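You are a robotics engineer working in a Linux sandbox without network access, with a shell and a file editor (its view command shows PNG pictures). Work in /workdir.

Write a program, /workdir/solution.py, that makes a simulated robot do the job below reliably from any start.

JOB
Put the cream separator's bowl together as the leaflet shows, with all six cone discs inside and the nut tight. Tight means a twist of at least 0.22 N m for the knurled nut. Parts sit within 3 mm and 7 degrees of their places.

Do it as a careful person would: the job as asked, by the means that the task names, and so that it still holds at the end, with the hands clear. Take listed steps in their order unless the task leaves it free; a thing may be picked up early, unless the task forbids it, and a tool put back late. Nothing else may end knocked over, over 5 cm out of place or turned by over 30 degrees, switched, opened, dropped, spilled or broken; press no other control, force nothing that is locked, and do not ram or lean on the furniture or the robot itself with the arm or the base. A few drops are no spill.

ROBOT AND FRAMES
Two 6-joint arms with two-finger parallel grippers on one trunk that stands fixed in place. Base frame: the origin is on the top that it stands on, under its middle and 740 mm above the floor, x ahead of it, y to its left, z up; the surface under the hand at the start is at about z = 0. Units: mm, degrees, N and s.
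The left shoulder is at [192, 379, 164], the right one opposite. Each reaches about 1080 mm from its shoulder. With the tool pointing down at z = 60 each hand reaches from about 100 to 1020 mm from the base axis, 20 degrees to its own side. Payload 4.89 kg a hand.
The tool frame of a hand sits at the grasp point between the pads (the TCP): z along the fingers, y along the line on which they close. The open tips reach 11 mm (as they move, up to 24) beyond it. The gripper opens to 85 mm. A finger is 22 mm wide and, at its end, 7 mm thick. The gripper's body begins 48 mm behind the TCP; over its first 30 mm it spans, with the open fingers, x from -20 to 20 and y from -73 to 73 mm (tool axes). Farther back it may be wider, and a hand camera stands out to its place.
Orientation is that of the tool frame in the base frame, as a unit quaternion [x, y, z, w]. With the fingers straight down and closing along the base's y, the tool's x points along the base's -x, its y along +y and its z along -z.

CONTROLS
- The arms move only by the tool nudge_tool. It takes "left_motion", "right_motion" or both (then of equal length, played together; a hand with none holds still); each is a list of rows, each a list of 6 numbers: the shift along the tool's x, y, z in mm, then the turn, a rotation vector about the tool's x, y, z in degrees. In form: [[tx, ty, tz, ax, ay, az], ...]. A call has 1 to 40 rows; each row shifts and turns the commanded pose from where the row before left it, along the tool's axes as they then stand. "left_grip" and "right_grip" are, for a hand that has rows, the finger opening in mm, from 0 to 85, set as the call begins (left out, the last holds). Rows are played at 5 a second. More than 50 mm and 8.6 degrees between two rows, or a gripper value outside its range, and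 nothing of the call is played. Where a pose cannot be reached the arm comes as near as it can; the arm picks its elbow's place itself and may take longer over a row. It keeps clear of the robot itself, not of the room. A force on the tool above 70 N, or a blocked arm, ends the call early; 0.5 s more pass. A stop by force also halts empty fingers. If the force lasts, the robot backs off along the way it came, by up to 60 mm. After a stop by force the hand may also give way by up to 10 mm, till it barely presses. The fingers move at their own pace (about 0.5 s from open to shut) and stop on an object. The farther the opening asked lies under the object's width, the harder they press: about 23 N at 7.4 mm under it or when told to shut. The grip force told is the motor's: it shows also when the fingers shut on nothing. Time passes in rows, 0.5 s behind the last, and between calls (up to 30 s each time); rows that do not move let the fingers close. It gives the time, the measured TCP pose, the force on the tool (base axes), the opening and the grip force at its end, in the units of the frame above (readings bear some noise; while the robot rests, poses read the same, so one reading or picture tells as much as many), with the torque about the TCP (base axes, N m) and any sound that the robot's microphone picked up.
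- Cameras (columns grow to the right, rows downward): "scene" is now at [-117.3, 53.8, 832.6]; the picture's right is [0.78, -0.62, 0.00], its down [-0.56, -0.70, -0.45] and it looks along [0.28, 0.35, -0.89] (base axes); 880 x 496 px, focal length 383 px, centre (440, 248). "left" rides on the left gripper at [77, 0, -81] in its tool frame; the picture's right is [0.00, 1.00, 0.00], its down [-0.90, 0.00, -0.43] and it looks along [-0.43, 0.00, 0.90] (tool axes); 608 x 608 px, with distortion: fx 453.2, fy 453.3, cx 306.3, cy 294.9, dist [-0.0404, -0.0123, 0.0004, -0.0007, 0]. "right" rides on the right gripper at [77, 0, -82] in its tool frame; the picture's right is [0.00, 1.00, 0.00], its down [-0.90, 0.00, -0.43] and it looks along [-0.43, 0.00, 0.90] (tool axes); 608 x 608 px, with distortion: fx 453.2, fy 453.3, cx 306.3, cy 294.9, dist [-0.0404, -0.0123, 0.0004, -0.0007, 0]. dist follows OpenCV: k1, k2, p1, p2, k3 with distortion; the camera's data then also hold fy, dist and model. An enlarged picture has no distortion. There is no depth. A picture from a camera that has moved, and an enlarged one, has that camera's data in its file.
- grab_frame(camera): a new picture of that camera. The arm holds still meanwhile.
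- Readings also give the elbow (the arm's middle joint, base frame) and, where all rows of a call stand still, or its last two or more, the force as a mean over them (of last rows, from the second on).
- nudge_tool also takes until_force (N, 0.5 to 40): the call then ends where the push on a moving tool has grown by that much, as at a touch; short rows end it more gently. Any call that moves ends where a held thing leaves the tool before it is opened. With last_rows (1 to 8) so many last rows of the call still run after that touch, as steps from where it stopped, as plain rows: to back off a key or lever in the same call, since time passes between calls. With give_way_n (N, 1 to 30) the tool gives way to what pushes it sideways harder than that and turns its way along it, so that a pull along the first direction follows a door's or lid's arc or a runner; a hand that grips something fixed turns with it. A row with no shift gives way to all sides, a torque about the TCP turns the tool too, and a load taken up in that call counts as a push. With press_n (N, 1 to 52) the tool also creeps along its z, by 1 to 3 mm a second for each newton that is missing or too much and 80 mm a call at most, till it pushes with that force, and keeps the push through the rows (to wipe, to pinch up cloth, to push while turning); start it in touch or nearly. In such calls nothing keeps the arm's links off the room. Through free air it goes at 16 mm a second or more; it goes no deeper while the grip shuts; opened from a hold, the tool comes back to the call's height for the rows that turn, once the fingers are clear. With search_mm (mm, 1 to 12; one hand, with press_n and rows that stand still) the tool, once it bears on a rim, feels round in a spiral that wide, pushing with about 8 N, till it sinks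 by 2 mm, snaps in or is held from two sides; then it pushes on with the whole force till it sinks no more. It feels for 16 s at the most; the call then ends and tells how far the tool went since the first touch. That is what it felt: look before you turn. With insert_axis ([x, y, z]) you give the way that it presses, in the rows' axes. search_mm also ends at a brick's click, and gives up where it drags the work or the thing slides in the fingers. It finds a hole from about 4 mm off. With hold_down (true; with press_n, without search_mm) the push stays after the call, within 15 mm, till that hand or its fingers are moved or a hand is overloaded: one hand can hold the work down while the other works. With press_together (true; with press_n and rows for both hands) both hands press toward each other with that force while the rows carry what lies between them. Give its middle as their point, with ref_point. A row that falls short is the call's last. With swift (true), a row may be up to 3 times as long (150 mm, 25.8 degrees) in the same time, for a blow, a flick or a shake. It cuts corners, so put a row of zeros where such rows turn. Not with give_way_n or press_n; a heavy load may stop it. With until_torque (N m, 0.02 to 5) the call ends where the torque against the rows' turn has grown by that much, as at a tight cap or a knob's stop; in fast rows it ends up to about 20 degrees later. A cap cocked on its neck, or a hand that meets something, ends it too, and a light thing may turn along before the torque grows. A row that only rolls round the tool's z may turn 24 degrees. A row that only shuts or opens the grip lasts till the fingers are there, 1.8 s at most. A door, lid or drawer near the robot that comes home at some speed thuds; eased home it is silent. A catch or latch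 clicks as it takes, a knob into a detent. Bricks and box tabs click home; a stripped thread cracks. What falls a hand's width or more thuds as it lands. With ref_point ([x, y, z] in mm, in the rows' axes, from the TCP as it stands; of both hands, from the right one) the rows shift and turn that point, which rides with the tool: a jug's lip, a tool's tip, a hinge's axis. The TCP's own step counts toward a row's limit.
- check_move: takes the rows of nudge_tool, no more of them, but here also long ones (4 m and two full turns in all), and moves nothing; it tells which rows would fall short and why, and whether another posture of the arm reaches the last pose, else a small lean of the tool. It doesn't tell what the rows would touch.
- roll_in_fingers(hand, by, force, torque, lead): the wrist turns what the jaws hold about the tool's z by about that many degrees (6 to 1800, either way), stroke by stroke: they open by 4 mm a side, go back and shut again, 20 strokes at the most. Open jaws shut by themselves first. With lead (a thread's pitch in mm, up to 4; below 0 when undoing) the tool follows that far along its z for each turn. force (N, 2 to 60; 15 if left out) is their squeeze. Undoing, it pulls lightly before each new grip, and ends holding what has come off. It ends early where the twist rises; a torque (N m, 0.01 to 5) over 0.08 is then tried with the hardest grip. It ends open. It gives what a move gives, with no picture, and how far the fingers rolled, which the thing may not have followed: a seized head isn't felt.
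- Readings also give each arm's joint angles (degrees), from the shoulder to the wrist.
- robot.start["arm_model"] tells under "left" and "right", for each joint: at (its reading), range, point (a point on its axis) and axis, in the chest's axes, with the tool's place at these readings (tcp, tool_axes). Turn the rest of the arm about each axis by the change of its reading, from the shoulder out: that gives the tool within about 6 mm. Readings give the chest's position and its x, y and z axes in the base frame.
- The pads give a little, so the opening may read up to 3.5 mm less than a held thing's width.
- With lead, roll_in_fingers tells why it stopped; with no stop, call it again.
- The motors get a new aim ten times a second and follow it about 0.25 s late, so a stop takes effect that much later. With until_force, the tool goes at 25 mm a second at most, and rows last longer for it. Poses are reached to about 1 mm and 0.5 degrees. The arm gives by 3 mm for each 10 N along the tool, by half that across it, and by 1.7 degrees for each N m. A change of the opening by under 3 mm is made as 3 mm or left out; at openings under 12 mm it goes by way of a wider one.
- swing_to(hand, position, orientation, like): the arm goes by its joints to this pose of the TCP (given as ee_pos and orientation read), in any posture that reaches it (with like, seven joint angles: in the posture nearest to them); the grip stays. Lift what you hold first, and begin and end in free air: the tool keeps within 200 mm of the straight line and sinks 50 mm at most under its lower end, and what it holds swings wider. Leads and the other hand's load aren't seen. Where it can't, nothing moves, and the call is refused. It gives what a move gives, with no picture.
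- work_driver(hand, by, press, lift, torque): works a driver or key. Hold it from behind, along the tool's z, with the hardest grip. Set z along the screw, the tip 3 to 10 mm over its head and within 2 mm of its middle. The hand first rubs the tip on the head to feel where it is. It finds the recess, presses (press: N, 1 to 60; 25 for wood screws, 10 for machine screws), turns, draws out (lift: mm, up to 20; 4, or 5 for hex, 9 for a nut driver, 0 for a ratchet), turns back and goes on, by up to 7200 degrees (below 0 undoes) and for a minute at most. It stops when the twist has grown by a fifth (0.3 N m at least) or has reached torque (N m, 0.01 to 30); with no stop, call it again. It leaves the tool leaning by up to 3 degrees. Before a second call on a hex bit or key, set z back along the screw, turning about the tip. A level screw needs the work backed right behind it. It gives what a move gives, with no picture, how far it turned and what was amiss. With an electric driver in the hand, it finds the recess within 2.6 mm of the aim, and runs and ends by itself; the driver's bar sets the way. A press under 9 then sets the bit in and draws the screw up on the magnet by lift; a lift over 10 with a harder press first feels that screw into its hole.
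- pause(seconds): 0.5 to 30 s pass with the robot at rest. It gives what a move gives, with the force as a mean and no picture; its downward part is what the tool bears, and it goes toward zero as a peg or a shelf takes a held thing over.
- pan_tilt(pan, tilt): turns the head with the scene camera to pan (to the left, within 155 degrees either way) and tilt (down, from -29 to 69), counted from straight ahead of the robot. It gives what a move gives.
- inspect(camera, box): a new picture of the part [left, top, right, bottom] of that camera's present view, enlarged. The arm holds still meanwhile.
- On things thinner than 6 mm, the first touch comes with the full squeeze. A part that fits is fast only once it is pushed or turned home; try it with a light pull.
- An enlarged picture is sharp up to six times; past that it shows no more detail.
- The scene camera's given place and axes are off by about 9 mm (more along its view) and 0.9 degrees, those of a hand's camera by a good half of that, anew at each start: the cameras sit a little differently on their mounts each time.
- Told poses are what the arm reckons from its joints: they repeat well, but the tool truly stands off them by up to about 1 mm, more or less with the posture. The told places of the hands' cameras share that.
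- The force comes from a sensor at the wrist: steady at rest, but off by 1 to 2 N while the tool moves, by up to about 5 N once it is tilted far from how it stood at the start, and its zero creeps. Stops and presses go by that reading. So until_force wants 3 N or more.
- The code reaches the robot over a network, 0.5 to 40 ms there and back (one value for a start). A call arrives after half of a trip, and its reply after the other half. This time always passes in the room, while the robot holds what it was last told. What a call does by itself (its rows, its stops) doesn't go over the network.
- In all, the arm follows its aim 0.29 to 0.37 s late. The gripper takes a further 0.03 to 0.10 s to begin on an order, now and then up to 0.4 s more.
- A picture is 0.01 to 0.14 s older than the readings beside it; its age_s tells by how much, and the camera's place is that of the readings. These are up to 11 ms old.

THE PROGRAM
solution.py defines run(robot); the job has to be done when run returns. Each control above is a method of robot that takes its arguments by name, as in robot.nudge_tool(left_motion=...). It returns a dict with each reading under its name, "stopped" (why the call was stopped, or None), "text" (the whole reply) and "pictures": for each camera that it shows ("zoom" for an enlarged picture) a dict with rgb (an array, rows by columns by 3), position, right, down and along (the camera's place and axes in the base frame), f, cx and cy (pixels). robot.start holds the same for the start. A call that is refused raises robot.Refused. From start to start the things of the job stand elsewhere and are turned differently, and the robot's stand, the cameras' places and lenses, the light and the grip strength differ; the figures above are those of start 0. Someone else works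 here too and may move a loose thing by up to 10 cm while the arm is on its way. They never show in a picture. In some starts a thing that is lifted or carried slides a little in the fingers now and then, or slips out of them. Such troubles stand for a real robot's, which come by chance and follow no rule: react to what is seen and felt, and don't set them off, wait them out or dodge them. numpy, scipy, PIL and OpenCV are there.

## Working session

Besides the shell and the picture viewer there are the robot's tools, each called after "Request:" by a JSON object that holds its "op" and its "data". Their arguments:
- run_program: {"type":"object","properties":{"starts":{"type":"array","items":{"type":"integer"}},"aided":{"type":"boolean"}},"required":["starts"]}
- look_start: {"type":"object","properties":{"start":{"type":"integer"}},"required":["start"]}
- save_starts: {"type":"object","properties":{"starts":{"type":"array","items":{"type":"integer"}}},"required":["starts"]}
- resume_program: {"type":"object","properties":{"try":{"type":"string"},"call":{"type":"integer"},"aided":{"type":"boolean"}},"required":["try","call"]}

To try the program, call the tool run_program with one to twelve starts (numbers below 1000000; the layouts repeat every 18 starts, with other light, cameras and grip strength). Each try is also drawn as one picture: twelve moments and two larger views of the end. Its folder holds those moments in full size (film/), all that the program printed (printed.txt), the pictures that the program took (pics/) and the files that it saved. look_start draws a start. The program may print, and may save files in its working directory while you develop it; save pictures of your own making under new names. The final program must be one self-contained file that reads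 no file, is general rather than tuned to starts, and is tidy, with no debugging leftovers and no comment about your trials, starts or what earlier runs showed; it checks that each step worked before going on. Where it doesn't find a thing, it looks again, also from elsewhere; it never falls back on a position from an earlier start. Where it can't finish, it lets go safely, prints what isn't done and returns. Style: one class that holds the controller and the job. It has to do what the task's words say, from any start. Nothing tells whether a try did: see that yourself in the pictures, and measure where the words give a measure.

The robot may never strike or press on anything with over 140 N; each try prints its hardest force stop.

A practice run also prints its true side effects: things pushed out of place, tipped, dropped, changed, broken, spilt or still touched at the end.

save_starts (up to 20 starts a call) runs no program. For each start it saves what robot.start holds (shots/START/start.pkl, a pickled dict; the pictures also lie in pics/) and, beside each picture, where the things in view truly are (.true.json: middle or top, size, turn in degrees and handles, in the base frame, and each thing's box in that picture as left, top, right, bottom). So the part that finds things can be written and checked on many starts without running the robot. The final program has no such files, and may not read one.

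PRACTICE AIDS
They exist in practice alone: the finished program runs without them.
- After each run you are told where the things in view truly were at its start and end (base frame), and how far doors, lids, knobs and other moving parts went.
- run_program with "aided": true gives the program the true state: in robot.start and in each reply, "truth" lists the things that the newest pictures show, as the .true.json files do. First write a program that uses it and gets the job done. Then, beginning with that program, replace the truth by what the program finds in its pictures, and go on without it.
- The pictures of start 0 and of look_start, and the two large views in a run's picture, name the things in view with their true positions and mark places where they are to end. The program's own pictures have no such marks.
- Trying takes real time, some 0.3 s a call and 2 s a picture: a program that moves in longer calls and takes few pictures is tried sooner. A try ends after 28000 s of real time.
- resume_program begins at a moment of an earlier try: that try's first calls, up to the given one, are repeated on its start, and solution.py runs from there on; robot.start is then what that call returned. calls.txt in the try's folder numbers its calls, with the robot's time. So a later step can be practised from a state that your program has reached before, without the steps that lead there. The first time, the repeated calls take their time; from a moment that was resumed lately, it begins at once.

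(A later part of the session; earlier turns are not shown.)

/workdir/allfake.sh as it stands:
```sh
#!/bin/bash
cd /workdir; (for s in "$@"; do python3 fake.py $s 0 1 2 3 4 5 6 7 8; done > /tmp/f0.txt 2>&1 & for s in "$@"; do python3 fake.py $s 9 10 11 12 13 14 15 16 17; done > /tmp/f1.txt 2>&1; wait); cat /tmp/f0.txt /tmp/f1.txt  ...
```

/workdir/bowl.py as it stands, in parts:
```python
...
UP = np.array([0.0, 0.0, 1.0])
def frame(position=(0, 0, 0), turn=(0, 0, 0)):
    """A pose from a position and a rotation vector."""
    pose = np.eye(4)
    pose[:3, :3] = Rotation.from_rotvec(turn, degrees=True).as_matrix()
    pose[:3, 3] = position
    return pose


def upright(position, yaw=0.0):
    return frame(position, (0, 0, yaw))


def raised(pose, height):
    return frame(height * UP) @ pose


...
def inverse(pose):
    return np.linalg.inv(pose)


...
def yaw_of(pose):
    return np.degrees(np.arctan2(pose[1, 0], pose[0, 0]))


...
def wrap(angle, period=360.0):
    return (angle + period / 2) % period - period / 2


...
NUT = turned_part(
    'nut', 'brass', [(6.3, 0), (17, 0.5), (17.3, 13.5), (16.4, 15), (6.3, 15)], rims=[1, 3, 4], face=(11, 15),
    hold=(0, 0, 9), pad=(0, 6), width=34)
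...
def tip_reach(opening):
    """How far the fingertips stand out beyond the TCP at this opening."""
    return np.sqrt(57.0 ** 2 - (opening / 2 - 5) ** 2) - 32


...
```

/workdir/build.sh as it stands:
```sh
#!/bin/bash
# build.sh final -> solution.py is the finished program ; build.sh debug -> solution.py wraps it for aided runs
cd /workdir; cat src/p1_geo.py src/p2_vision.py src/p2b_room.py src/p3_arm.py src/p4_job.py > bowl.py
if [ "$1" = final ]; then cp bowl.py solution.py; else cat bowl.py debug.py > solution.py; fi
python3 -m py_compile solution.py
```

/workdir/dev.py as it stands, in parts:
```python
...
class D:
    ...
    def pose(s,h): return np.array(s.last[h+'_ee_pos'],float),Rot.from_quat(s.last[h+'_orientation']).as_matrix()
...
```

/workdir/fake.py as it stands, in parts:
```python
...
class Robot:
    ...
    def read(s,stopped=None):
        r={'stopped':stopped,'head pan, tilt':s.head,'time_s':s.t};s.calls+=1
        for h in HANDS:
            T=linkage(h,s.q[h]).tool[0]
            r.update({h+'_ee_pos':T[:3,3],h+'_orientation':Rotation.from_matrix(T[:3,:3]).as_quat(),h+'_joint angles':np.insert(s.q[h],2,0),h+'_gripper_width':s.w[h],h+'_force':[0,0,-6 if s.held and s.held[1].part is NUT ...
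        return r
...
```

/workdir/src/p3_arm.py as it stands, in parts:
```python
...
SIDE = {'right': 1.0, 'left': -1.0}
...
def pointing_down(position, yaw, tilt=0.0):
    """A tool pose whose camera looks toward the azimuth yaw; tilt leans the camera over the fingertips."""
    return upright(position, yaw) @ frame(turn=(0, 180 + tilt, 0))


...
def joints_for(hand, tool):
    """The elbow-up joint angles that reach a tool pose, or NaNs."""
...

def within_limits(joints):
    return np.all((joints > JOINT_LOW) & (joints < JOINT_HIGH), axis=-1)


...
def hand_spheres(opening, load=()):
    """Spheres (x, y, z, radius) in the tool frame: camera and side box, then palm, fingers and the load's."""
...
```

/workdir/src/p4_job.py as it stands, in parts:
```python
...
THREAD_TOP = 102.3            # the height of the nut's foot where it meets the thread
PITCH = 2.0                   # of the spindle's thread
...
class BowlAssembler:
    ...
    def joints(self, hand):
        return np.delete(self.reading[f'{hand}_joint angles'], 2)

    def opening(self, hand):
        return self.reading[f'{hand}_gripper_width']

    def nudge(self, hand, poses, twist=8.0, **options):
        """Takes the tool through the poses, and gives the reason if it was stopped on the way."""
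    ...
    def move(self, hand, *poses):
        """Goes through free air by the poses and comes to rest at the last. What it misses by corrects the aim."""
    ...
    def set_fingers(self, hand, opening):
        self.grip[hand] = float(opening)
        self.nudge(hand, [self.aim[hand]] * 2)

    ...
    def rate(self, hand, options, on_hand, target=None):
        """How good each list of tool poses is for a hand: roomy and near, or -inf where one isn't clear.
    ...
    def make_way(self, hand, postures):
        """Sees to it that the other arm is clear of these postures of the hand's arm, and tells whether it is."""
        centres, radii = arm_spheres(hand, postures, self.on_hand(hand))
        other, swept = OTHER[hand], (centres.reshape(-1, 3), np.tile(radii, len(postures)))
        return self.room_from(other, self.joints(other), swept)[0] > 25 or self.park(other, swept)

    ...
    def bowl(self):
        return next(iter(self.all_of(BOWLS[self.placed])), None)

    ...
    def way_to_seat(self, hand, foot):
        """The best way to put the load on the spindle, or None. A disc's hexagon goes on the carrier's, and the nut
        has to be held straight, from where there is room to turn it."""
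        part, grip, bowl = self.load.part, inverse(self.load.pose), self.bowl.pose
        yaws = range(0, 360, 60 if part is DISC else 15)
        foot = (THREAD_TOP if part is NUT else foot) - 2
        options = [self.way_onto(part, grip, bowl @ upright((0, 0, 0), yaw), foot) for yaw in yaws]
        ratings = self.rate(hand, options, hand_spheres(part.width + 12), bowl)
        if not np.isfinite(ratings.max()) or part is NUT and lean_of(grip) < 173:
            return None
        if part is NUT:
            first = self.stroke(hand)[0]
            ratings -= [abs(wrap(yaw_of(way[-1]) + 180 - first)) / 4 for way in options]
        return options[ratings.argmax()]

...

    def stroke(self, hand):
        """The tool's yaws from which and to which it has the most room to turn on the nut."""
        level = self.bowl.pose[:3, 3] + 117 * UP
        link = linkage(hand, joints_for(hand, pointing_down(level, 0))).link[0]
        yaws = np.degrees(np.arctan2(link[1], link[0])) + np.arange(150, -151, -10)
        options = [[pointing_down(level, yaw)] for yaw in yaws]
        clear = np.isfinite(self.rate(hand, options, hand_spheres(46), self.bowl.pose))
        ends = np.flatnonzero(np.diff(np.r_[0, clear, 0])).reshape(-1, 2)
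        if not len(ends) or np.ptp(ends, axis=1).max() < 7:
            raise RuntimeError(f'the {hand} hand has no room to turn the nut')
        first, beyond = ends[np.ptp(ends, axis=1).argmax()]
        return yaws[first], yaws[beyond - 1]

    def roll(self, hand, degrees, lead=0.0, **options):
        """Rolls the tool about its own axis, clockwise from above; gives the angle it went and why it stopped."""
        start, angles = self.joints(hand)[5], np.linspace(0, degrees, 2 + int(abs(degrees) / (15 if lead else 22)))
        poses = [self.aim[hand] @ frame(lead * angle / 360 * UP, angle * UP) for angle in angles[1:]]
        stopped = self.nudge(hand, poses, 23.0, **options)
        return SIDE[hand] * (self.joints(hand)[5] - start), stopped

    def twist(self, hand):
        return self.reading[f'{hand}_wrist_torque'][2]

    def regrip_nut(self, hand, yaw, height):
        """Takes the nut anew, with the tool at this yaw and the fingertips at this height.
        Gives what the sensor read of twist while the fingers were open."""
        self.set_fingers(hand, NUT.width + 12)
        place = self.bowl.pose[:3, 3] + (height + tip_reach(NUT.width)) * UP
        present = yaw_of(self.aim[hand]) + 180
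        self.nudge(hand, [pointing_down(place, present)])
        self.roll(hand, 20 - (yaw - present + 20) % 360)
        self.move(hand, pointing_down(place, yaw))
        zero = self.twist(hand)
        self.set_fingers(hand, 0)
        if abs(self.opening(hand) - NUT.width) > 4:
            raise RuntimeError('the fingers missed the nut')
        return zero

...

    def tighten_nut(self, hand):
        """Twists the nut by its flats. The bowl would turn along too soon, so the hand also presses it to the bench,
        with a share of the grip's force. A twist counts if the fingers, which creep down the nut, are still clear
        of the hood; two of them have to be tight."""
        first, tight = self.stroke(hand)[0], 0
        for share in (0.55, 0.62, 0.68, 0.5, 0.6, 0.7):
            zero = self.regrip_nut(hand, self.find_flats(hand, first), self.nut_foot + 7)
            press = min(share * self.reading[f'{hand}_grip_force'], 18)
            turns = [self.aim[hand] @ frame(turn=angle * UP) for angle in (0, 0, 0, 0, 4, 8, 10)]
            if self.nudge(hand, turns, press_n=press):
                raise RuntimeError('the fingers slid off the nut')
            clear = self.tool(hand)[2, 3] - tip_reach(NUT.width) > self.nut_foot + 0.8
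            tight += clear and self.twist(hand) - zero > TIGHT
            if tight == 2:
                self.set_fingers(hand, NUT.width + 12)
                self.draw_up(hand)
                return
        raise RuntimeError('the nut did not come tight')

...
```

```bash
cd /workdir && python3 - <<'E'
import re
p='src/p4_job.py';s=open(p).read()
old=s[s.index("        present = yaw_of(self.aim[hand]) + 180\n        self.nudge(hand, [pointing_down(place, present)])"):s.index("        zero = self.twist(hand)")]
new='''        goal = pointing_down(place, yaw)
        self.nudge(hand, [pointing_down(place, yaw_of(self.aim[hand]) + 180)])
        self.roll(hand, SIDE[hand] * (joints_for(hand, goal)[5] - self.joints(hand)[5]))
        self.move(hand, goal)
'''
s=s.replace(old,new);open(p,'w').write(s)
p='fake.py';s=open(p).read()
s=s.replace("h+'_gripper_width':s.w[h],","h+'_gripper_width':s.w[h],h+'_grip_force':25.,")
open(p,'w').write(s)
E
sed -n 272,298p src/p4_job.py; time ./allfake.sh 0 | cut -c1-200
```

```text
            raise RuntimeError(f'the {hand} hand cannot reach there')
        for stepped_back in (False, True):
            path = self.plan(hand, goals[0], shun_other=False)
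            if path is not None:
                swept = [postures_between(start, end, 50.0) for start, end in zip(path, path[1:])]
                if not self.make_way(hand, np.vstack([*swept, goals])):
                    path = self.plan(hand, goals[0], shun_other=True) if self.make_way(hand, goals) else None
            if path is not None:
                break
            if stepped_back or not self.park(hand, self.spheres(OTHER[hand])):
                raise RuntimeError(f'no clear way for the {hand} hand')
        self.follow(hand, path, [tool, tool, *then] if then else [tool])

    # ----- looking

    def look(self, hand):
        """A view from a hand's camera. It also corrects the places of the things that are known only roughly."""
        picture = self.call('inspect', camera=hand, box=[0, 0, 608, 608])['pictures']['zoom']
        tool = self.tool(hand)
        view = make_view(picture, tool @ self.mounts.get(hand, CAMERA_MOUNT), tool, self.opening(hand))
        rough = [thing for thing in self.things if thing.score < 1 and in_picture(view, thing.pose[:3, 3], 20)]
        for found in detect(view, {thing.part.name: thing.part for thing in rough}.values())[::-1]:
            for thing in rough:
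                if found.part is thing.part and found.score > SURE and apart(found.pose, thing.pose) < 45:
                    thing.pose, thing.score = found.pose, 1.0 if hand in self.mounts else found.score
        return view

1 == L0 seed0 done 11 sim 423 calls 275 cpu 8 ? L:seal L:disc L:c L:c L:c L:c L:c L:c L:top L:hood L:nut []
1 == L1 seed0 done 11 sim 430 calls 281 cpu 22 ? ? L:seal L:disc L:c L:c L:c L:c L:c L:c L:top L:hood L:nut ['SPIN[  16.  -17.  138.  121.   90. -179.]', 'SPIN[  16.  -17.  138.  121.   90. -187.]', '
1 == L2 seed0 done 11 sim 401 calls 275 cpu 13 ? ? R:seal R:disc R:c R:c R:c R:c R:c R:c R:top R:hood R:nut []
1 == L3 seed0 done 11 sim 439 calls 288 cpu 12 ? R:seal R:disc R:c R:c R:c R:c L:c L:c L:top L:hood L:nut []
1 Step 1: no clear way for the left hand.
1 == L4 seed0 done 11 sim 481 calls 310 cpu 81 ? ? ? R:base [142. 313.]->[220. -20.] R:seal L:disc L:c L:c L:c L:c L:c L:c L:top L:hood L:nut []
1 == L5 seed0 done 11 sim 428 calls 286 cpu 11 ? L:seal L:disc L:c L:c L:c L:c L:c L:c R:top R:hood R:nut []
1 == L6 seed0 done 11 sim 467 calls 307 cpu 19 ? ? R:seal R:disc R:c R:c L:c L:c L:c L:c R:top R:hood R:nut [  9. 181.]->[ 60. 200.] R:nut []
1 == L7 seed0 done 11 sim 487 calls 303 cpu 16 ? R:seal R:disc R:c R:c L:c L:c L:c L:c R:top R:hood R:nut [24. 94.]->[ 60. 120.] L:nut []
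1 == L8 seed0 done 11 sim 489 calls 302 cpu 13 ? R:base [200. 370.]->[120. 120.] R:seal R:disc R:c L:c L:c L:c L:c L:c L:top L:hood L:nut []
1 == L9 seed0 done 11 sim 443 calls 291 cpu 15 ? R:seal R:disc R:c R:c L:c L:c L:c L:c R:top R:hood R:nut []
1 == L10 seed0 done 11 sim 397 calls 272 cpu 13 ? ? R:seal R:disc R:c R:c R:c R:c R:c R:c R:top R:hood R:nut []
1 == L11 seed0 done 11 sim 427 calls 285 cpu 13 R:seal R:disc R:c R:c L:c L:c L:c L:c L:top L:hood R:nut []
1 == L12 seed0 done 11 sim 428 calls 283 cpu 12 L:seal R:disc R:c L:c L:c L:c L:c L:c L:top L:hood R:nut []
1 == L13 seed0 done 11 sim 450 calls 289 cpu 11 ? R:seal R:disc R:c R:c R:c R:c L:c L:c L:top L:hood L:nut []
1 == L14 seed0 done 11 sim 472 calls 295 cpu 40 ? ? L:seal L:disc L:c L:c L:c L:c L:c L:c L:top L:hood L:nut [ 19. 251.]->[ 60. 120.] L:nut []
1 == L15 seed0 done 11 sim 430 calls 290 cpu 15 ? ? R:seal L:disc L:c L:c L:c L:c L:c L:c L:top R:hood R:nut []
1 == L16 seed0 done 11 sim 506 calls 307 cpu 17 ? ? R:base [232. 420.]->[120. 180.] R:seal R:disc R:c L:c L:c L:c L:c L:c L:top L:hood R:nut []
1 == L17 seed0 done 11 sim 519 calls 314 cpu 17 ? R:base [157. 283.]->[ 100. -160.] R:seal [180. 107.]->[140. 240.] R:seal R:disc R:c R:c R:c L:c L:c L:c L:top L:hood L:nut []
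real	3m16.365s
user	5m33.450s
sys	0m11.884s
```

```bash
cd /workdir && V=1 python3 fake.py 0 1 > /tmp/v1.txt; grep -n "TAKE" /tmp/v1.txt | tail -1; awk '/TAKE left nut/{f=1} f' /tmp/v1.txt | head -40
```

```text
195:TAKE left nut [103.  57.   0.]
TAKE left nut [103.  57.   0.]
PLAN left False [ 16. -22. 131. 109.  90. -69.] [ 62. -14. 132. 118.  90. -58.] 2
    l 12 [103.  57. 150.] [ 62. -14. 132. 118.  90. -58.] 48.0
PLAN left False [ 62. -14. 132. 118.  90. -58.] [ 62. -14. 132. 118.  90. -58.] 2
    l 5 [103.  57.  68.] [ 62.  -5. 140. 135.  90. -58.] 48.0
    l 1 [103.  57.  27.] [ 62.   2. 143. 145.  90. -58.] 48.0
    l 2 [103.  57.  27.] [ 62.   2. 143. 145.  90. -58.] 34
    l 7 [103.  57. 153.] [ 62. -15. 132. 117.  90. -58.] 34
PLAN left False [ 62. -15. 132. 117.  90. -58.] [  20.  -27.  139.  112.   90. -160.] 2
    l 12 [266. 203. 153.] [  20.  -27.  139.  112.   90. -160.] 34
PLAN left False [  20.  -27.  139.  112.   90. -160.] [  16.  -19.  135.  116.   90. -164.] 2
    l 4 [323. 203. 153.] [  16.  -19.  135.  116.   90. -164.] 34
    l 1 [323. 203. 129.] [  16.  -17.  138.  121.   90. -164.] 34
    l 40 [323. 203. 129.] [  16.  -17.  138.  121.   90. -471.] 34
    l 5 [323. 203. 129.] [  16.  -17.  138.  121.   90. -510.] 34
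    l 6 [323. 203. 129.] [  16.  -17.  138.  121.   90. -510.] 34
    l 2 [323. 203. 129.] [  16.  -17.  138.  121.   90. -510.] 46.0
    l 3 [323. 203. 188.] [  16.  -22.  131.  109.   90. -510.] 46.0
    l 1 [323. 203. 190.] [  16.  -22.  131.  109.   90. -510.] 46.0
PLAN left False [  16.  -22.  131.  109.   90. -510.] [  16.  -24.  125.  101.   90. -150.] 2
    l 40 [324. 203. 222.] [  16.  -23.  127.  103.   90. -253.] 46.0
    l 17 [323. 203. 235.] [  16.  -24.  125.  101.   90. -150.] 46.0
    l 2 [323. 203. 235.] [  16.  -24.  125.  101.   90. -150.] 46.0
    l 3 [323. 203. 128.] [  16.  -17.  138.  121.   90. -150.] 46.0
    l 14 [323. 203. 128.] [ 16. -17. 138. 121.  90. 150.] 46.0
    l 2 [323. 203. 128.] [ 16. -17. 138. 121.  90. 150.] 46.0
    l 2 [323. 203. 128.] [ 16. -17. 138. 121.  90. 150.] 34
    l 21 [323. 203. 126.] [  16.  -17.  138.  121.   90. -150.] 34
    l 2 [323. 203. 126.] [  16.  -17.  138.  121.   90. -150.] 46.0
    l 1 [323. 203. 126.] [  16.  -17.  138.  121.   90. -150.] 46.0
    l 14 [323. 203. 126.] [ 16. -17. 138. 121.  90. 150.] 46.0
    l 2 [323. 203. 126.] [ 16. -17. 138. 121.  90. 150.] 46.0
    l 2 [323. 203. 126.] [ 16. -17. 138. 121.  90. 150.] 34
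    l 21 [323. 203. 125.] [  16.  -17.  138.  121.   90. -150.] 34
    l 2 [323. 203. 125.] [  16.  -17.  138.  121.   90. -150.] 46.0
    l 1 [323. 203. 125.] [  16.  -17.  138.  121.   90. -150.] 46.0
    l 14 [323. 203. 125.] [ 16. -17. 138. 121.  90. 150.] 46.0
    l 2 [323. 203. 125.] [ 16. -17. 138. 121.  90. 150.] 46.0
    l 2 [323. 203. 125.] [ 16. -17. 138. 121.  90. 150.] 34
    l 21 [323. 203. 123.] [  16.  -16.  138.  122.   90. -150.] 34
```

```bash
cd /workdir && python3 - <<'E'
p='src/p4_job.py';s=open(p).read()
old=s[s.index("    def stroke(self, hand):"):s.index("    def tighten_nut(self, hand):")]
new='''    def over_nut(self, hand, spin, height):
        """The tool's pose straight over the spindle, with the wrist at this spin and the fingertips at this height."""
        tool = pointing_down(self.bowl.pose[:3, 3] + (height + tip_reach(NUT.width)) * UP, 0)
        return tool @ frame(turn=(spin - spin_of(hand, tool)) * UP)

    def stroke(self, hand):
        """The wrist's spins from which and to which it has the most room to turn on the nut."""
        spins = np.arange(-150, 151, 10)
        options = [[self.over_nut(hand, spin, 94)] for spin in spins]
        clear = np.isfinite(self.rate(hand, options, hand_spheres(46), self.bowl.pose))
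        ends = np.flatnonzero(np.diff(np.r_[0, clear, 0])).reshape(-1, 2)
        if not len(ends) or np.ptp(ends, axis=1).max() < 7:
            raise RuntimeError(f'the {hand} hand has no room to turn the nut')
        first, beyond = ends[np.ptp(ends, axis=1).argmax()]
        return spins[first], spins[beyond - 1]

    def roll(self, hand, spin, lead=0.0, **options):
        """Rolls the tool about its own axis to this spin; gives the angle that it went and why it stopped."""
        start = spin_of(hand, self.aim[hand])
        angles = np.linspace(0, spin - start, 2 + int(abs(spin - start) / (15 if lead else 22)))
        poses = [self.aim[hand] @ frame(lead * angle / 360 * UP, angle * UP) for angle in angles[1:]]
        stopped = self.nudge(hand, poses, 23.0, **options)
        return spin_of(hand, self.tool(hand)) - start, stopped

    def twist(self, hand):
        return self.reading[f'{hand}_wrist_torque'][2]

    def regrip_nut(self, hand, spin, height):
        """Takes the nut anew, with the wrist at this spin and the fingertips at this height.
        Gives what the sensor read of twist while the fingers were open."""
        self.set_fingers(hand, NUT.width + 12)
        self.nudge(hand, [self.over_nut(hand, spin_of(hand, self.aim[hand]), height)])
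        self.roll(hand, spin)
        self.move(hand, self.over_nut(hand, spin, height))
        zero = self.twist(hand)
        self.set_fingers(hand, 0)
        if abs(self.opening(hand) - NUT.width) > 4:
            raise RuntimeError('the fingers missed the nut')
        return zero

    def start_nut(self, hand):
        """Turns the nut, which rests on the spindle, into the thread and tries it with a light pull."""
        swing = self.stroke(hand)[1] - spin_of(hand, self.aim[hand])
        axis = upright(self.bowl.pose[:3, 3])
        poses = [axis @ upright((0, 0, 0), -angle) @ inverse(axis) @ self.aim[hand]
                 for angle in np.linspace(0, swing, 2 + int(abs(swing) / 7.9))]
        if not self.make_way(hand, np.array([joints_for(hand, pose) for pose in poses[::3]])):
            raise RuntimeError('the other arm is in the way')
        self.nudge(hand, poses, press_n=5)
        turned = self.tool(hand)
        self.nudge(hand, [raised(turned, rise) for rise in (0.5, 1.0, 1.5, 2.0, 2.0, 2.0)])
        if self.reading[f'{hand}_force'][2] > -3.5 and self.tool(hand)[2, 3] > turned[2, 3] + 1.2:
            raise RuntimeError('the nut did not take the thread')
        self.nut_foot = THREAD_TOP - PITCH * swing / 360

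    def run_nut_down(self, hand, seat):
        first, last = self.stroke(hand)
        for _ in range(int(3200 / (last - first))):
            self.regrip_nut(hand, first, self.nut_foot + 4)
            angle, stopped = self.roll(hand, last, PITCH, until_torque=0.12)
            self.nut_foot = max(seat, self.nut_foot - PITCH * angle / 360)
            if stopped and self.nut_foot < seat + 2:
                self.nut_foot = seat
                return
        raise RuntimeError('the nut did not run down to the hood')

    def find_flats(self, hand, first):
        """The wrist's spin, soon after the first, at which the pads lie flat on the nut. Its width, felt at three
        spins, rises and falls like an octagon's."""
        spins, trials, widths = first + np.array([0, 15, 30]), first + np.arange(45), []
        for spin in spins:
            self.regrip_nut(hand, spin, self.nut_foot + 4)
            widths.append(self.opening(hand))
        expected = NUT.width * np.cos(np.radians(22.5 - abs(wrap(spins - trials[:, None], 45))))
        return trials[np.std(expected - widths, axis=1).argmin()]

'''
s=s.replace(old,new)
s=s.replace("ratings -= [abs(wrap(yaw_of(way[-1]) + 180 - first)) / 4 for way in options]","ratings -= np.nan_to_num([abs(spin_of(hand, way[-1]) - first) / 4 for way in options])")
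open(p,'w').write(s)
p='src/p3_arm.py';s=open(p).read()
s=s.replace('''def within_limits(joints):''','''def spin_of(hand, tool):
    """How far the wrist is rolled from its middle at a tool pose, clockwise as seen from behind the tool."""
    return SIDE[hand] * joints_for(hand, tool)[5]


def within_limits(joints):''')
open(p,'w').write(s)
E
V=1 python3 fake.py 0 1 > /tmp/v1.txt;  awk '/TAKE left nut/{f=1} f' /tmp/v1.txt | sed -n '8,30p;$p'
```

```text
    l 7 [103.  57. 153.] [ 62. -15. 132. 117.  90. -58.] 34
PLAN left False [ 62. -15. 132. 117.  90. -58.] [ 13. -31. 141. 110.  90. 163.] 2
    l 40 [264. 209. 154.] [ 19. -29. 140. 111.  90. 139.] 34
    l 6 [274. 232. 153.] [ 13. -31. 141. 110.  90. 163.] 34
PLAN left False [ 13. -31. 141. 110.  90. 163.] [ 16. -19. 135. 116.  90. 166.] 2
    l 4 [323. 203. 153.] [ 16. -19. 135. 116.  90. 166.] 34
    l 1 [323. 203. 129.] [ 16. -17. 138. 121.  90. 166.] 34
    l 40 [323. 203. 129.] [  16.  -17.  138.  121.   90. -135.] 34
    l 2 [323. 203. 129.] [  16.  -17.  138.  121.   90. -150.] 34
    l 6 [323. 203. 129.] [  16.  -17.  138.  121.   90. -150.] 34
    l 2 [323. 203. 129.] [  16.  -17.  138.  121.   90. -150.] 46.0
    l 3 [323. 203. 188.] [  16.  -22.  131.  109.   90. -150.] 46.0
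    l 1 [323. 203. 190.] [  16.  -22.  131.  109.   90. -150.] 46.0
PLAN left False [  16.  -22.  131.  109.   90. -150.] [  16.  -24.  125.  101.   90. -150.] 2
    l 3 [323. 203. 236.] [  16.  -24.  125.  101.   90. -150.] 46.0
    l 2 [323. 203. 236.] [  16.  -24.  125.  101.   90. -150.] 46.0
    l 3 [323. 203. 128.] [  16.  -17.  138.  121.   90. -150.] 46.0
    l 14 [323. 203. 128.] [ 16. -17. 138. 121.  90. 150.] 46.0
    l 2 [323. 203. 128.] [ 16. -17. 138. 121.  90. 150.] 46.0
    l 2 [323. 203. 128.] [ 16. -17. 138. 121.  90. 150.] 34
    l 21 [323. 203. 127.] [  16.  -17.  138.  121.   90. -150.] 34
    l 2 [323. 203. 127.] [  16.  -17.  138.  121.   90. -150.] 46.0
    l 1 [323. 203. 127.] [  16.  -17.  138.  121.   90. -150.] 46.0
== L1 seed0 done 11 sim 426 calls 281 cpu 21 ? ? L:seal L:disc L:cone L:cone L:cone L:cone L:cone L:cone L:top L:hood L:nut []
```

```bash
cd /workdir; time ./allfake.sh 1 2 | cut -c1-230 | grep -v "done 11.*nut \[[^A-Z]*$"
```

```text
1 Step 11: the fingers missed the nut.
1 Step 11: the bowl is no longer where it was seen.
1 Step 1: no clear way for the left hand.
1 Step 11: the fingers missed the nut.
1 Step 11: the bowl is no longer where it was seen.
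1 Step 1: the bowl is no longer where it was seen.
1 Step 11: the bowl is no longer where it was seen.
1 Step 10: the bowl is no longer where it was seen.
1 Step 11: the bowl is no longer where it was seen.
1 Step 7: the bowl is no longer where it was seen.
1 Step 9: the top disc is no longer where it was seen.
1 Step 11: the nut is no longer where it was seen.
1 Step 11: the fingers missed the nut.
1 Step 11: the bowl is no longer where it was seen.
1 Step 11: the fingers missed the nut.
1 Step 11: the bowl is no longer where it was seen.
1 Step 11: the fingers missed the nut.
1 Step 11: the bowl is no longer where it was seen.
1 Step 4: no clear way for the left hand.
1 Step 1: the bowl is no longer where it was seen.
1 Step 11: the fingers missed the nut.
1 Step 11: the bowl is no longer where it was seen.
1 Step 5: the base is no longer where it was seen.
1 Step 9: the top disc is no longer where it was seen.
1 Step 11: the bowl is no longer where it was seen.
1 Step 11: the fingers missed the nut.
2 Step 11: the bowl is no longer where it was seen.
1 Step 11: the fingers missed the nut.
1 Step 11: the bowl is no longer where it was seen.
10 Step 11: the right hand has no room to turn the nut.
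1 == L16 seed2 done 10 sim 460 calls 261 cpu 18 ? ? R:base [232. 420.]->[120. 180.] R:seal R:disc R:c L:c L:c L:c L:c L:c L:top L:hood R:nut ['base[120. 180.]->[ 26. 150.]@10']
1 Step 11: the bowl is no longer where it was seen.
11 Step 11: no clear way for the left hand.
1 == L17 seed2 done 10 sim 424 calls 253 cpu 26 ? R:base [157. 283.]->[  80. -160.] R:seal [180. 107.]->[140. 240.] R:seal R:disc R:c R:c R:c L:c L:c L:c L:top L:hood L:nut ['base[  80. -160.]->[  36. -244.]@10']
real	6m10.700s
user	11m27.107s
sys	0m24.986s
```

```bash
cd /workdir && ./build.sh debug && cp -r src old/src_028
```

```text
(no output)
```

Request:
{"op": "run_program", "data": {"starts": [217,219,221,222,223,224,225,228,230,232,233,220], "aided": true}}

```text
start 217: the program ran to its end; ended at 571 s after 299 calls; force stops 0; side effects: none; picture: runs/028_start217/film.png
truly, at the start (base frame, mm): separator bowl base middle [323.0, 203.0, 52.0], turned 59.0 degrees; cone disc middle [345.0, 382.0, 36.0], turned -135.0 degrees; cone disc middle [413.0, 450.0, 36.0], turned -124.0 degrees; cone disc middle [481.0, 518.0, 36.0], turned -113.0 degrees; cone disc middle [413.0, 314.0, 36.0], turned -102.0 degrees; cone disc middle [481.0, 382.0, 36.0], turned -91.0 degrees; cone disc middle [549.0, 450.0, 36.0], turned -80.0 degrees; disc carrier middle [255.0, 295.0, 25.0], turned -175.0 degrees; top disc middle [135.0, 248.0, 17.0], turned 105.0 degrees; sealing ring middle [247.0, 120.0, 17.0], turned -135.0 degrees; bowl hood middle [239.0, -40.0, 36.0], turned -52.0 degrees; knurled nut middle [103.0, 57.0, 8.0], turned 106.0 degrees; leaflet middle [603.0, 153.0, 133.0], turned -153.0 degrees
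truly, at the end (base frame, mm): separator bowl base middle [326.0, 203.0, 52.0], turned 29.0 degrees; cone disc middle [326.0, 204.0, 43.0], turned 165.0 degrees; cone disc middle [326.0, 204.0, 47.0], turned 167.0 degrees; cone disc middle [326.0, 204.0, 55.0], turned 170.0 degrees; cone disc middle [326.0, 203.0, 39.0], turned -135.0 degrees; cone disc middle [326.0, 203.0, 51.0], turned -136.0 degrees; sealing ring middle [326.0, 203.0, 16.0], turned 67.0 degrees; bowl hood middle [326.0, 203.0, 55.0], turned -158.0 degrees; knurled nut middle [326.0, 203.0, 98.0], turned 110.0 degrees; leaflet middle [603.0, 153.0, 133.0], turned -153.0 degrees
[call 59] Step 2: the disc carrier stuck 64 mm above its place.
[call 122] Step 6: the cone disc cannot be made out in the fingers.
[call 195] Step 11: the nut slipped out of the fingers.
The bowl is together and the nut is tight.
calls 299 pics 59 sim 570.7 real 1238 cpu 75

start 219: the program ran to its end; ended at 587 s after 306 calls; force stops 0; side effects: none; picture: runs/028_start219/film.png
truly, at the start (base frame, mm): separator bowl base middle [238.0, 136.0, 52.0], turned 96.0 degrees; cone disc middle [224.0, 264.0, 36.0], turned -90.0 degrees; cone disc middle [320.0, 264.0, 36.0], turned -57.0 degrees; cone disc middle [320.0, 360.0, 36.0], turned -46.0 degrees; cone disc middle [320.0, 456.0, 36.0], turned -35.0 degrees; disc carrier middle [101.0, 195.0, 25.0], turned 62.0 degrees; top disc middle [179.0, -138.0, 17.0], turned -10.0 degrees; sealing ring middle [340.0, 10.0, 17.0], turned -90.0 degrees; bowl hood middle [358.0, -210.0, 36.0], turned -169.0 degrees; knurled nut middle [82.0, 104.0, 8.0], turned 124.0 degrees; leaflet middle [589.0, 153.0, 133.0], turned -83.0 degrees
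truly, at the end (base frame, mm): separator bowl base middle [239.0, 135.0, 52.0], turned 39.0 degrees; cone disc middle [239.0, 136.0, 43.0], turned -86.0 degrees; cone disc middle [239.0, 136.0, 51.0], turned 94.0 degrees; sealing ring middle [240.0, 135.0, 16.0], turned 98.0 degrees; bowl hood middle [238.0, 135.0, 55.0], turned 171.0 degrees; knurled nut middle [239.0, 135.0, 98.0], turned -34.0 degrees; leaflet middle [589.0, 153.0, 133.0], turned -83.0 degrees
[call 200] Step 11: the nut slipped out of the fingers.
The bowl is together and the nut is tight.
calls 306 pics 63 sim 587.2 real 1254 cpu 74

start 221: the program ran to its end; ended at 561 s after 296 calls; force stops 0; side effects: none; picture: runs/028_start221/film.png
truly, at the start (base frame, mm): separator bowl base middle [342.0, 220.0, 52.0], turned -148.0 degrees; cone disc middle [345.0, 382.0, 36.0], turned -135.0 degrees; cone disc middle [413.0, 450.0, 36.0], turned -124.0 degrees; cone disc middle [481.0, 518.0, 36.0], turned -113.0 degrees; cone disc middle [413.0, 314.0, 36.0], turned -102.0 degrees; cone disc middle [481.0, 382.0, 36.0], turned -91.0 degrees; cone disc middle [549.0, 450.0, 36.0], turned -80.0 degrees; disc carrier middle [163.0, 175.0, 25.0], turned 104.0 degrees; top disc middle [79.0, 281.0, 17.0], turned -165.0 degrees; sealing ring middle [247.0, 120.0, 17.0], turned -135.0 degrees; bowl hood middle [112.0, 57.0, 36.0], turned -14.0 degrees; knurled nut middle [199.0, -31.0, 8.0], turned 160.0 degrees; leaflet middle [505.0, 40.0, 133.0], turned -130.0 degrees
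truly, at the end (base frame, mm): separator bowl base middle [343.0, 221.0, 52.0], turned 178.0 degrees; cone disc middle [343.0, 221.0, 47.0], turned 102.0 degrees; cone disc middle [343.0, 221.0, 55.0], turned -139.0 degrees; cone disc middle [343.0, 221.0, 35.0], turned -18.0 degrees; cone disc middle [343.0, 221.0, 39.0], turned -138.0 degrees; cone disc middle [344.0, 221.0, 51.0], turned 162.0 degrees; sealing ring middle [343.0, 221.0, 16.0], turned -142.0 degrees; bowl hood middle [343.0, 221.0, 55.0], turned 162.0 degrees; knurled nut middle [343.0, 221.0, 98.0], turned 97.0 degrees; leaflet middle [505.0, 40.0, 133.0], turned -130.0 degrees
[call 165] Step 9: the top disc slipped out of the fingers.
The bowl is together and the nut is tight.
calls 296 pics 59 sim 561.3 real 1202 cpu 69

start 222: the program did not end by itself; ended at 22 s after 12 calls; force stops 0; side effects: none; picture: runs/028_start222/film.png
truly, at the start (base frame, mm): separator bowl base middle [311.0, 245.0, 52.0], turned -125.0 degrees; cone disc middle [345.0, 382.0, 36.0], turned -135.0 degrees; cone disc middle [413.0, 450.0, 36.0], turned -124.0 degrees; cone disc middle [481.0, 518.0, 36.0], turned -113.0 degrees; cone disc middle [413.0, 314.0, 36.0], turned -102.0 degrees; cone disc middle [481.0, 382.0, 36.0], turned -91.0 degrees; cone disc middle [549.0, 450.0, 36.0], turned -80.0 degrees; top disc middle [82.0, 257.0, 17.0], turned -166.0 degrees; sealing ring middle [247.0, 120.0, 17.0], turned -135.0 degrees; bowl hood middle [186.0, 17.0, 36.0], turned 67.0 degrees; knurled nut middle [6.0, 177.0, 8.0], turned 148.0 degrees; leaflet middle [534.0, 39.0, 133.0], turned -140.0 degrees
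truly, at the end (base frame, mm): separator bowl base middle [311.0, 245.0, 52.0], turned -125.0 degrees; cone disc middle [345.0, 382.0, 36.0], turned -135.0 degrees; cone disc middle [413.0, 450.0, 36.0], turned -124.0 degrees; cone disc middle [481.0, 518.0, 36.0], turned -113.0 degrees; cone disc middle [413.0, 314.0, 36.0], turned -102.0 degrees; cone disc middle [481.0, 382.0, 36.0], turned -91.0 degrees; cone disc middle [549.0, 450.0, 36.0], turned -80.0 degrees; disc carrier middle [191.0, 380.0, 25.0], turned -154.0 degrees; top disc middle [82.0, 257.0, 17.0], turned -166.0 degrees; sealing ring middle [247.0, 120.0, 17.0], turned -135.0 degrees; bowl hood middle [186.0, 17.0, 36.0], turned 67.0 degrees; leaflet middle [534.0, 39.0, 133.0], turned -140.0 degrees

start 223: the program did not end by itself; ended at 16 s after 10 calls; force stops 0; side effects: none; picture: runs/028_start223/film.png
truly, at the start (base frame, mm): separator bowl base middle [282.0, 254.0, 52.0], turned -28.0 degrees; cone disc middle [345.0, 382.0, 36.0], turned -135.0 degrees; cone disc middle [413.0, 450.0, 36.0], turned -124.0 degrees; cone disc middle [481.0, 518.0, 36.0], turned -113.0 degrees; cone disc middle [413.0, 314.0, 36.0], turned -102.0 degrees; cone disc middle [481.0, 382.0, 36.0], turned -91.0 degrees; cone disc middle [549.0, 450.0, 36.0], turned -80.0 degrees; disc carrier middle [161.0, 336.0, 25.0], turned -70.0 degrees; top disc middle [115.0, 169.0, 17.0], turned -116.0 degrees; sealing ring middle [247.0, 120.0, 17.0], turned -135.0 degrees; bowl hood middle [135.0, 9.0, 36.0], turned -162.0 degrees; knurled nut middle [20.0, 88.0, 8.0], turned -148.0 degrees; leaflet middle [504.0, 37.0, 133.0], turned -124.0 degrees
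truly, at the end (base frame, mm): separator bowl base middle [282.0, 254.0, 52.0], turned -28.0 degrees; cone disc middle [345.0, 382.0, 36.0], turned -135.0 degrees; cone disc middle [413.0, 450.0, 36.0], turned -124.0 degrees; cone disc middle [481.0, 518.0, 36.0], turned -113.0 degrees; cone disc middle [413.0, 314.0, 36.0], turned -102.0 degrees; cone disc middle [481.0, 382.0, 36.0], turned -91.0 degrees; cone disc middle [549.0, 450.0, 36.0], turned -80.0 degrees; disc carrier middle [161.0, 336.0, 25.0], turned -70.0 degrees; top disc middle [115.0, 169.0, 17.0], turned -116.0 degrees; sealing ring middle [247.0, 120.0, 17.0], turned -135.0 degrees; bowl hood middle [135.0, 9.0, 36.0], turned -162.0 degrees; knurled nut middle [20.0, 88.0, 8.0], turned -148.0 degrees; leaflet middle [504.0, 37.0, 133.0], turned -124.0 degrees

start 224: the program ran to its end; ended at 622 s after 308 calls; force stops 0; side effects: none; picture: runs/028_start224/film.png
truly, at the start (base frame, mm): cone disc middle [345.0, 382.0, 36.0], turned -135.0 degrees; cone disc middle [413.0, 450.0, 36.0], turned -124.0 degrees; cone disc middle [481.0, 518.0, 36.0], turned -113.0 degrees; cone disc middle [413.0, 314.0, 36.0], turned -102.0 degrees; cone disc middle [481.0, 382.0, 36.0], turned -91.0 degrees; cone disc middle [549.0, 450.0, 36.0], turned -80.0 degrees; top disc middle [-26.0, 193.0, 17.0], turned 70.0 degrees; sealing ring middle [247.0, 120.0, 17.0], turned -135.0 degrees; bowl hood middle [118.0, 227.0, 36.0], turned -70.0 degrees; knurled nut middle [278.0, 246.0, 8.0], turned -26.0 degrees; leaflet middle [588.0, 142.0, 133.0], turned -139.0 degrees
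truly, at the end (base frame, mm): separator bowl base middle [122.0, 114.0, 52.0], turned -63.0 degrees; cone disc middle [121.0, 113.0, 35.0], turned 79.0 degrees; cone disc middle [121.0, 114.0, 47.0], turned 141.0 degrees; cone disc middle [121.0, 113.0, 43.0], turned -40.0 degrees; cone disc middle [121.0, 113.0, 39.0], turned 141.0 degrees; cone disc middle [121.0, 113.0, 51.0], turned 141.0 degrees; cone disc middle [121.0, 113.0, 55.0], turned 141.0 degrees; sealing ring middle [122.0, 114.0, 16.0], turned -103.0 degrees; bowl hood middle [122.0, 114.0, 55.0], turned -154.0 degrees; knurled nut middle [122.0, 114.0, 98.0], turned -7.0 degrees
The bowl is together and the nut is tight.
calls 308 pics 61 sim 621.7 real 1283 cpu 80

start 225: the program ran to its end; ended at 585 s after 314 calls; force stops 0; side effects: none; picture: runs/028_start225/film.png
truly, at the start (base frame, mm): separator bowl base middle [341.0, 196.0, 52.0], turned -112.0 degrees; cone disc middle [345.0, 382.0, 36.0], turned -135.0 degrees; cone disc middle [413.0, 450.0, 36.0], turned -124.0 degrees; cone disc middle [481.0, 518.0, 36.0], turned -113.0 degrees; cone disc middle [413.0, 314.0, 36.0], turned -102.0 degrees; cone disc middle [481.0, 382.0, 36.0], turned -91.0 degrees; cone disc middle [549.0, 450.0, 36.0], turned -80.0 degrees; disc carrier middle [114.0, 157.0, 25.0], turned -35.0 degrees; top disc middle [15.0, 216.0, 17.0], turned 37.0 degrees; sealing ring middle [247.0, 120.0, 17.0], turned -135.0 degrees; bowl hood middle [223.0, 301.0, 36.0], turned -151.0 degrees; knurled nut middle [101.0, 49.0, 8.0], turned -157.0 degrees; leaflet middle [562.0, 82.0, 133.0], turned -131.0 degrees
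truly, at the end (base frame, mm): separator bowl base middle [342.0, 195.0, 52.0], turned -126.0 degrees; cone disc middle [342.0, 194.0, 43.0], turned -134.0 degrees; cone disc middle [342.0, 194.0, 51.0], turned -133.0 degrees; cone disc middle [342.0, 194.0, 55.0], turned 165.0 degrees; cone disc middle [342.0, 194.0, 35.0], turned -14.0 degrees; cone disc middle [342.0, 194.0, 39.0], turned -74.0 degrees; cone disc middle [342.0, 195.0, 47.0], turned -133.0 degrees; sealing ring middle [342.0, 194.0, 16.0], turned -122.0 degrees; bowl hood middle [342.0, 194.0, 55.0], turned 113.0 degrees; knurled nut middle [342.0, 195.0, 98.0], turned -154.0 degrees; leaflet middle [562.0, 82.0, 133.0], turned -131.0 degrees
The bowl is together and the nut is tight.
calls 314 pics 58 sim 585.4 real 1281 cpu 76

start 228: the program did not end by itself; ended at 22 s after 13 calls; force stops 0; side effects: none; picture: runs/028_start228/film.png
truly, at the start (base frame, mm): separator bowl base middle [290.0, 284.0, 52.0], turned -131.0 degrees; cone disc middle [345.0, 382.0, 36.0], turned -135.0 degrees; cone disc middle [413.0, 450.0, 36.0], turned -124.0 degrees; cone disc middle [481.0, 518.0, 36.0], turned -113.0 degrees; cone disc middle [413.0, 314.0, 36.0], turned -102.0 degrees; cone disc middle [481.0, 382.0, 36.0], turned -91.0 degrees; cone disc middle [549.0, 450.0, 36.0], turned -80.0 degrees; disc carrier middle [141.0, 253.0, 25.0], turned -73.0 degrees; top disc middle [349.0, 175.0, 17.0], turned -154.0 degrees; sealing ring middle [247.0, 120.0, 17.0], turned -135.0 degrees; bowl hood middle [161.0, -13.0, 36.0], turned 92.0 degrees; leaflet middle [506.0, 54.0, 133.0], turned -139.0 degrees
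truly, at the end (base frame, mm): separator bowl base middle [290.0, 284.0, 52.0], turned -131.0 degrees; cone disc middle [345.0, 382.0, 36.0], turned -135.0 degrees; cone disc middle [413.0, 450.0, 36.0], turned -124.0 degrees; cone disc middle [481.0, 518.0, 36.0], turned -113.0 degrees; cone disc middle [413.0, 314.0, 36.0], turned -102.0 degrees; cone disc middle [481.0, 382.0, 36.0], turned -91.0 degrees; cone disc middle [549.0, 450.0, 36.0], turned -80.0 degrees; disc carrier middle [141.0, 253.0, 25.0], turned -73.0 degrees; top disc middle [349.0, 175.0, 17.0], turned -154.0 degrees; sealing ring middle [247.0, 120.0, 17.0], turned -135.0 degrees; bowl hood middle [161.0, -13.0, 36.0], turned 92.0 degrees; leaflet middle [506.0, 54.0, 133.0], turned -139.0 degrees

start 230: the program ran to its end; ended at 597 s after 302 calls; force stops 0; side effects: none; picture: runs/028_start230/film.png
truly, at the start (base frame, mm): separator bowl base middle [315.0, 231.0, 52.0], turned 73.0 degrees; cone disc middle [345.0, 382.0, 36.0], turned -135.0 degrees; cone disc middle [413.0, 450.0, 36.0], turned -124.0 degrees; cone disc middle [481.0, 518.0, 36.0], turned -113.0 degrees; cone disc middle [413.0, 314.0, 36.0], turned -102.0 degrees; cone disc middle [481.0, 382.0, 36.0], turned -91.0 degrees; cone disc middle [549.0, 450.0, 36.0], turned -80.0 degrees; disc carrier middle [206.0, 402.0, 25.0], turned 174.0 degrees; top disc middle [102.0, 296.0, 17.0], turned 45.0 degrees; sealing ring middle [247.0, 120.0, 17.0], turned -135.0 degrees; bowl hood middle [230.0, -44.0, 36.0], turned -92.0 degrees; knurled nut middle [20.0, 258.0, 8.0], turned -148.0 degrees; leaflet middle [567.0, 139.0, 133.0], turned -130.0 degrees
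truly, at the end (base frame, mm): separator bowl base middle [317.0, 233.0, 52.0], turned 32.0 degrees; cone disc middle [317.0, 233.0, 55.0], turned 153.0 degrees; cone disc middle [317.0, 233.0, 51.0], turned 154.0 degrees; sealing ring middle [317.0, 232.0, 16.0], turned -169.0 degrees; bowl hood middle [317.0, 233.0, 55.0], turned 106.0 degrees; knurled nut middle [317.0, 233.0, 98.0], turned 76.0 degrees; leaflet middle [567.0, 139.0, 133.0], turned -130.0 degrees
[call 49] Step 2: the fingers shut on 0 mm, not on the disc carrier.
The bowl is together and the nut is tight.
calls 302 pics 61 sim 596.9 real 1283 cpu 82

start 232: the program ran to its end; ended at 770 s after 346 calls; force stops 0; side effects: none; picture: runs/028_start232/film.png
truly, at the start (base frame, mm): separator bowl base middle [232.0, 420.0, 52.0], turned -168.0 degrees; cone disc middle [345.0, 382.0, 36.0], turned -135.0 degrees; cone disc middle [413.0, 450.0, 36.0], turned -124.0 degrees; cone disc middle [481.0, 518.0, 36.0], turned -113.0 degrees; cone disc middle [413.0, 314.0, 36.0], turned -102.0 degrees; cone disc middle [481.0, 382.0, 36.0], turned -91.0 degrees; cone disc middle [549.0, 450.0, 36.0], turned -80.0 degrees; disc carrier middle [152.0, 313.0, 25.0], turned -86.0 degrees; top disc middle [289.0, 287.0, 17.0], turned -103.0 degrees; sealing ring middle [247.0, 120.0, 17.0], turned -135.0 degrees; bowl hood middle [181.0, -74.0, 36.0], turned -51.0 degrees; knurled nut middle [15.0, 278.0, 8.0], turned 152.0 degrees; leaflet middle [520.0, 85.0, 133.0], turned -129.0 degrees
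truly, at the end (base frame, mm): separator bowl base middle [141.0, 180.0, 52.0], turned 129.0 degrees; cone disc middle [140.0, 179.0, 35.0], turned 151.0 degrees; cone disc middle [140.0, 179.0, 47.0], turned 91.0 degrees; cone disc middle [140.0, 179.0, 43.0], turned 150.0 degrees; cone disc middle [140.0, 179.0, 39.0], turned -28.0 degrees; cone disc middle [140.0, 179.0, 51.0], turned 149.0 degrees; cone disc middle [140.0, 179.0, 55.0], turned 150.0 degrees; top disc middle [140.0, 179.0, 66.0], turned -162.0 degrees; sealing ring middle [140.0, 180.0, 16.0], turned -126.0 degrees; bowl hood middle [140.0, 180.0, 55.0], turned 112.0 degrees; knurled nut middle [141.0, 180.0, 98.0], turned -27.0 degrees; leaflet middle [520.0, 85.0, 133.0], turned -129.0 degrees
[call 62] Step 1: the sealing ring slipped out of the fingers.
[call 86] Step 2: the fingers shut on 0 mm, not on the disc carrier.
[call 231] Step 10: the hood stuck 17 mm above its place.
[call 236] Step 10: the hood stuck 17 mm above its place.
The bowl is together and the nut is tight.
calls 346 pics 71 sim 769.8 real 1516 cpu 121

start 233: the program ran to its end; ended at 550 s after 245 calls; force stops 0; side effects: none; picture: runs/028_start233/film.png
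truly, at the start (base frame, mm): separator bowl base middle [157.0, 283.0, 52.0], turned -150.0 degrees; cone disc middle [310.0, 346.0, 36.0], turned -135.0 degrees; cone disc middle [378.0, 414.0, 36.0], turned -124.0 degrees; cone disc middle [445.0, 482.0, 36.0], turned -113.0 degrees; cone disc middle [378.0, 279.0, 36.0], turned -102.0 degrees; cone disc middle [445.0, 346.0, 36.0], turned -91.0 degrees; cone disc middle [513.0, 414.0, 36.0], turned -80.0 degrees; disc carrier middle [248.0, 217.0, 25.0], turned 96.0 degrees; top disc middle [101.0, 137.0, 17.0], turned 13.0 degrees; sealing ring middle [212.0, 85.0, 17.0], turned -135.0 degrees; bowl hood middle [131.0, -62.0, 36.0], turned -134.0 degrees; knurled nut middle [-26.0, 105.0, 8.0], turned -128.0 degrees; leaflet middle [442.0, -26.0, 133.0], turned -140.0 degrees
truly, at the end (base frame, mm): separator bowl base middle [79.0, -160.0, 52.0], turned -110.0 degrees; cone disc middle [310.0, 346.0, 36.0], turned -135.0 degrees; cone disc middle [378.0, 414.0, 36.0], turned -124.0 degrees; cone disc middle [445.0, 482.0, 36.0], turned -113.0 degrees; cone disc middle [378.0, 279.0, 36.0], turned -102.0 degrees; cone disc middle [445.0, 346.0, 36.0], turned -91.0 degrees; cone disc middle [513.0, 414.0, 36.0], turned -80.0 degrees; disc carrier middle [248.0, 217.0, 25.0], turned 96.0 degrees; top disc middle [101.0, 137.0, 17.0], turned 13.0 degrees; sealing ring middle [198.0, -100.0, 25.0], turned 87.0 degrees; bowl hood middle [131.0, -62.0, 36.0], turned -134.0 degrees; knurled nut middle [-26.0, 105.0, 8.0], turned -128.0 degrees; leaflet middle [442.0, -26.0, 133.0], turned -140.0 degrees
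[call 82] Step 1: neither hand can get the sealing ring onto the spindle.
[call 89] Step 1: the sealing ring slipped out of the fingers.
[call 132] Step 1: neither hand can get the sealing ring onto the spindle.
[call 170] Step 1: neither hand can get the sealing ring onto the spindle.
[call 206] Step 1: the sealing ring slipped out of the fingers.
[call 216] Step 1: the sealing ring slipped out of the fingers.
[call 219] Step 1: neither hand can get at the sealing ring.
[call 224] Step 1: neither hand can get at the sealing ring.
[call 229] Step 1: neither hand can get at the sealing ring.
[call 234] Step 1: neither hand can get at the sealing ring.
[call 239] Step 1: neither hand can get at the sealing ring.
[call 244] Step 1: neither hand can get at the sealing ring.
Not done: sealing ring, disc carrier, cone disc, cone disc, cone disc, cone disc, cone disc, cone disc, top disc, hood, nut
calls 245 pics 62 sim 549.9 real 763 cpu 130

start 220: the program ran to its end; ended at 685 s after 353 calls; force stops 0; side effects: none; picture: runs/028_start220/film.png
truly, at the start (base frame, mm): cone disc middle [345.0, 382.0, 36.0], turned -135.0 degrees; cone disc middle [413.0, 450.0, 36.0], turned -124.0 degrees; cone disc middle [413.0, 314.0, 36.0], turned -102.0 degrees; cone disc middle [481.0, 382.0, 36.0], turned -91.0 degrees; cone disc middle [549.0, 450.0, 36.0], turned -80.0 degrees; disc carrier middle [352.0, 157.0, 25.0], turned -45.0 degrees; top disc middle [129.0, 10.0, 17.0], turned 152.0 degrees; sealing ring middle [247.0, 118.0, 17.0], turned -133.0 degrees; bowl hood middle [81.0, 112.0, 36.0], turned 111.0 degrees; knurled nut middle [297.0, 205.0, 8.0], turned 75.0 degrees; leaflet middle [554.0, 81.0, 133.0], turned -125.0 degrees
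truly, at the end (base frame, mm): separator bowl base middle [220.0, -22.0, 52.0], turned -6.0 degrees; cone disc middle [221.0, -22.0, 43.0], turned -179.0 degrees; sealing ring middle [221.0, -23.0, 16.0], turned 110.0 degrees; bowl hood middle [220.0, -23.0, 55.0], turned 147.0 degrees; knurled nut middle [220.0, -22.0, 98.0], turned -169.0 degrees; leaflet middle [554.0, 81.0, 133.0], turned -125.0 degrees
[call 100] Step 3: the bowl is no longer where it was seen.
The bowl is together and the nut is tight.
calls 353 pics 62 sim 684.6 real 1429 cpu 77
```

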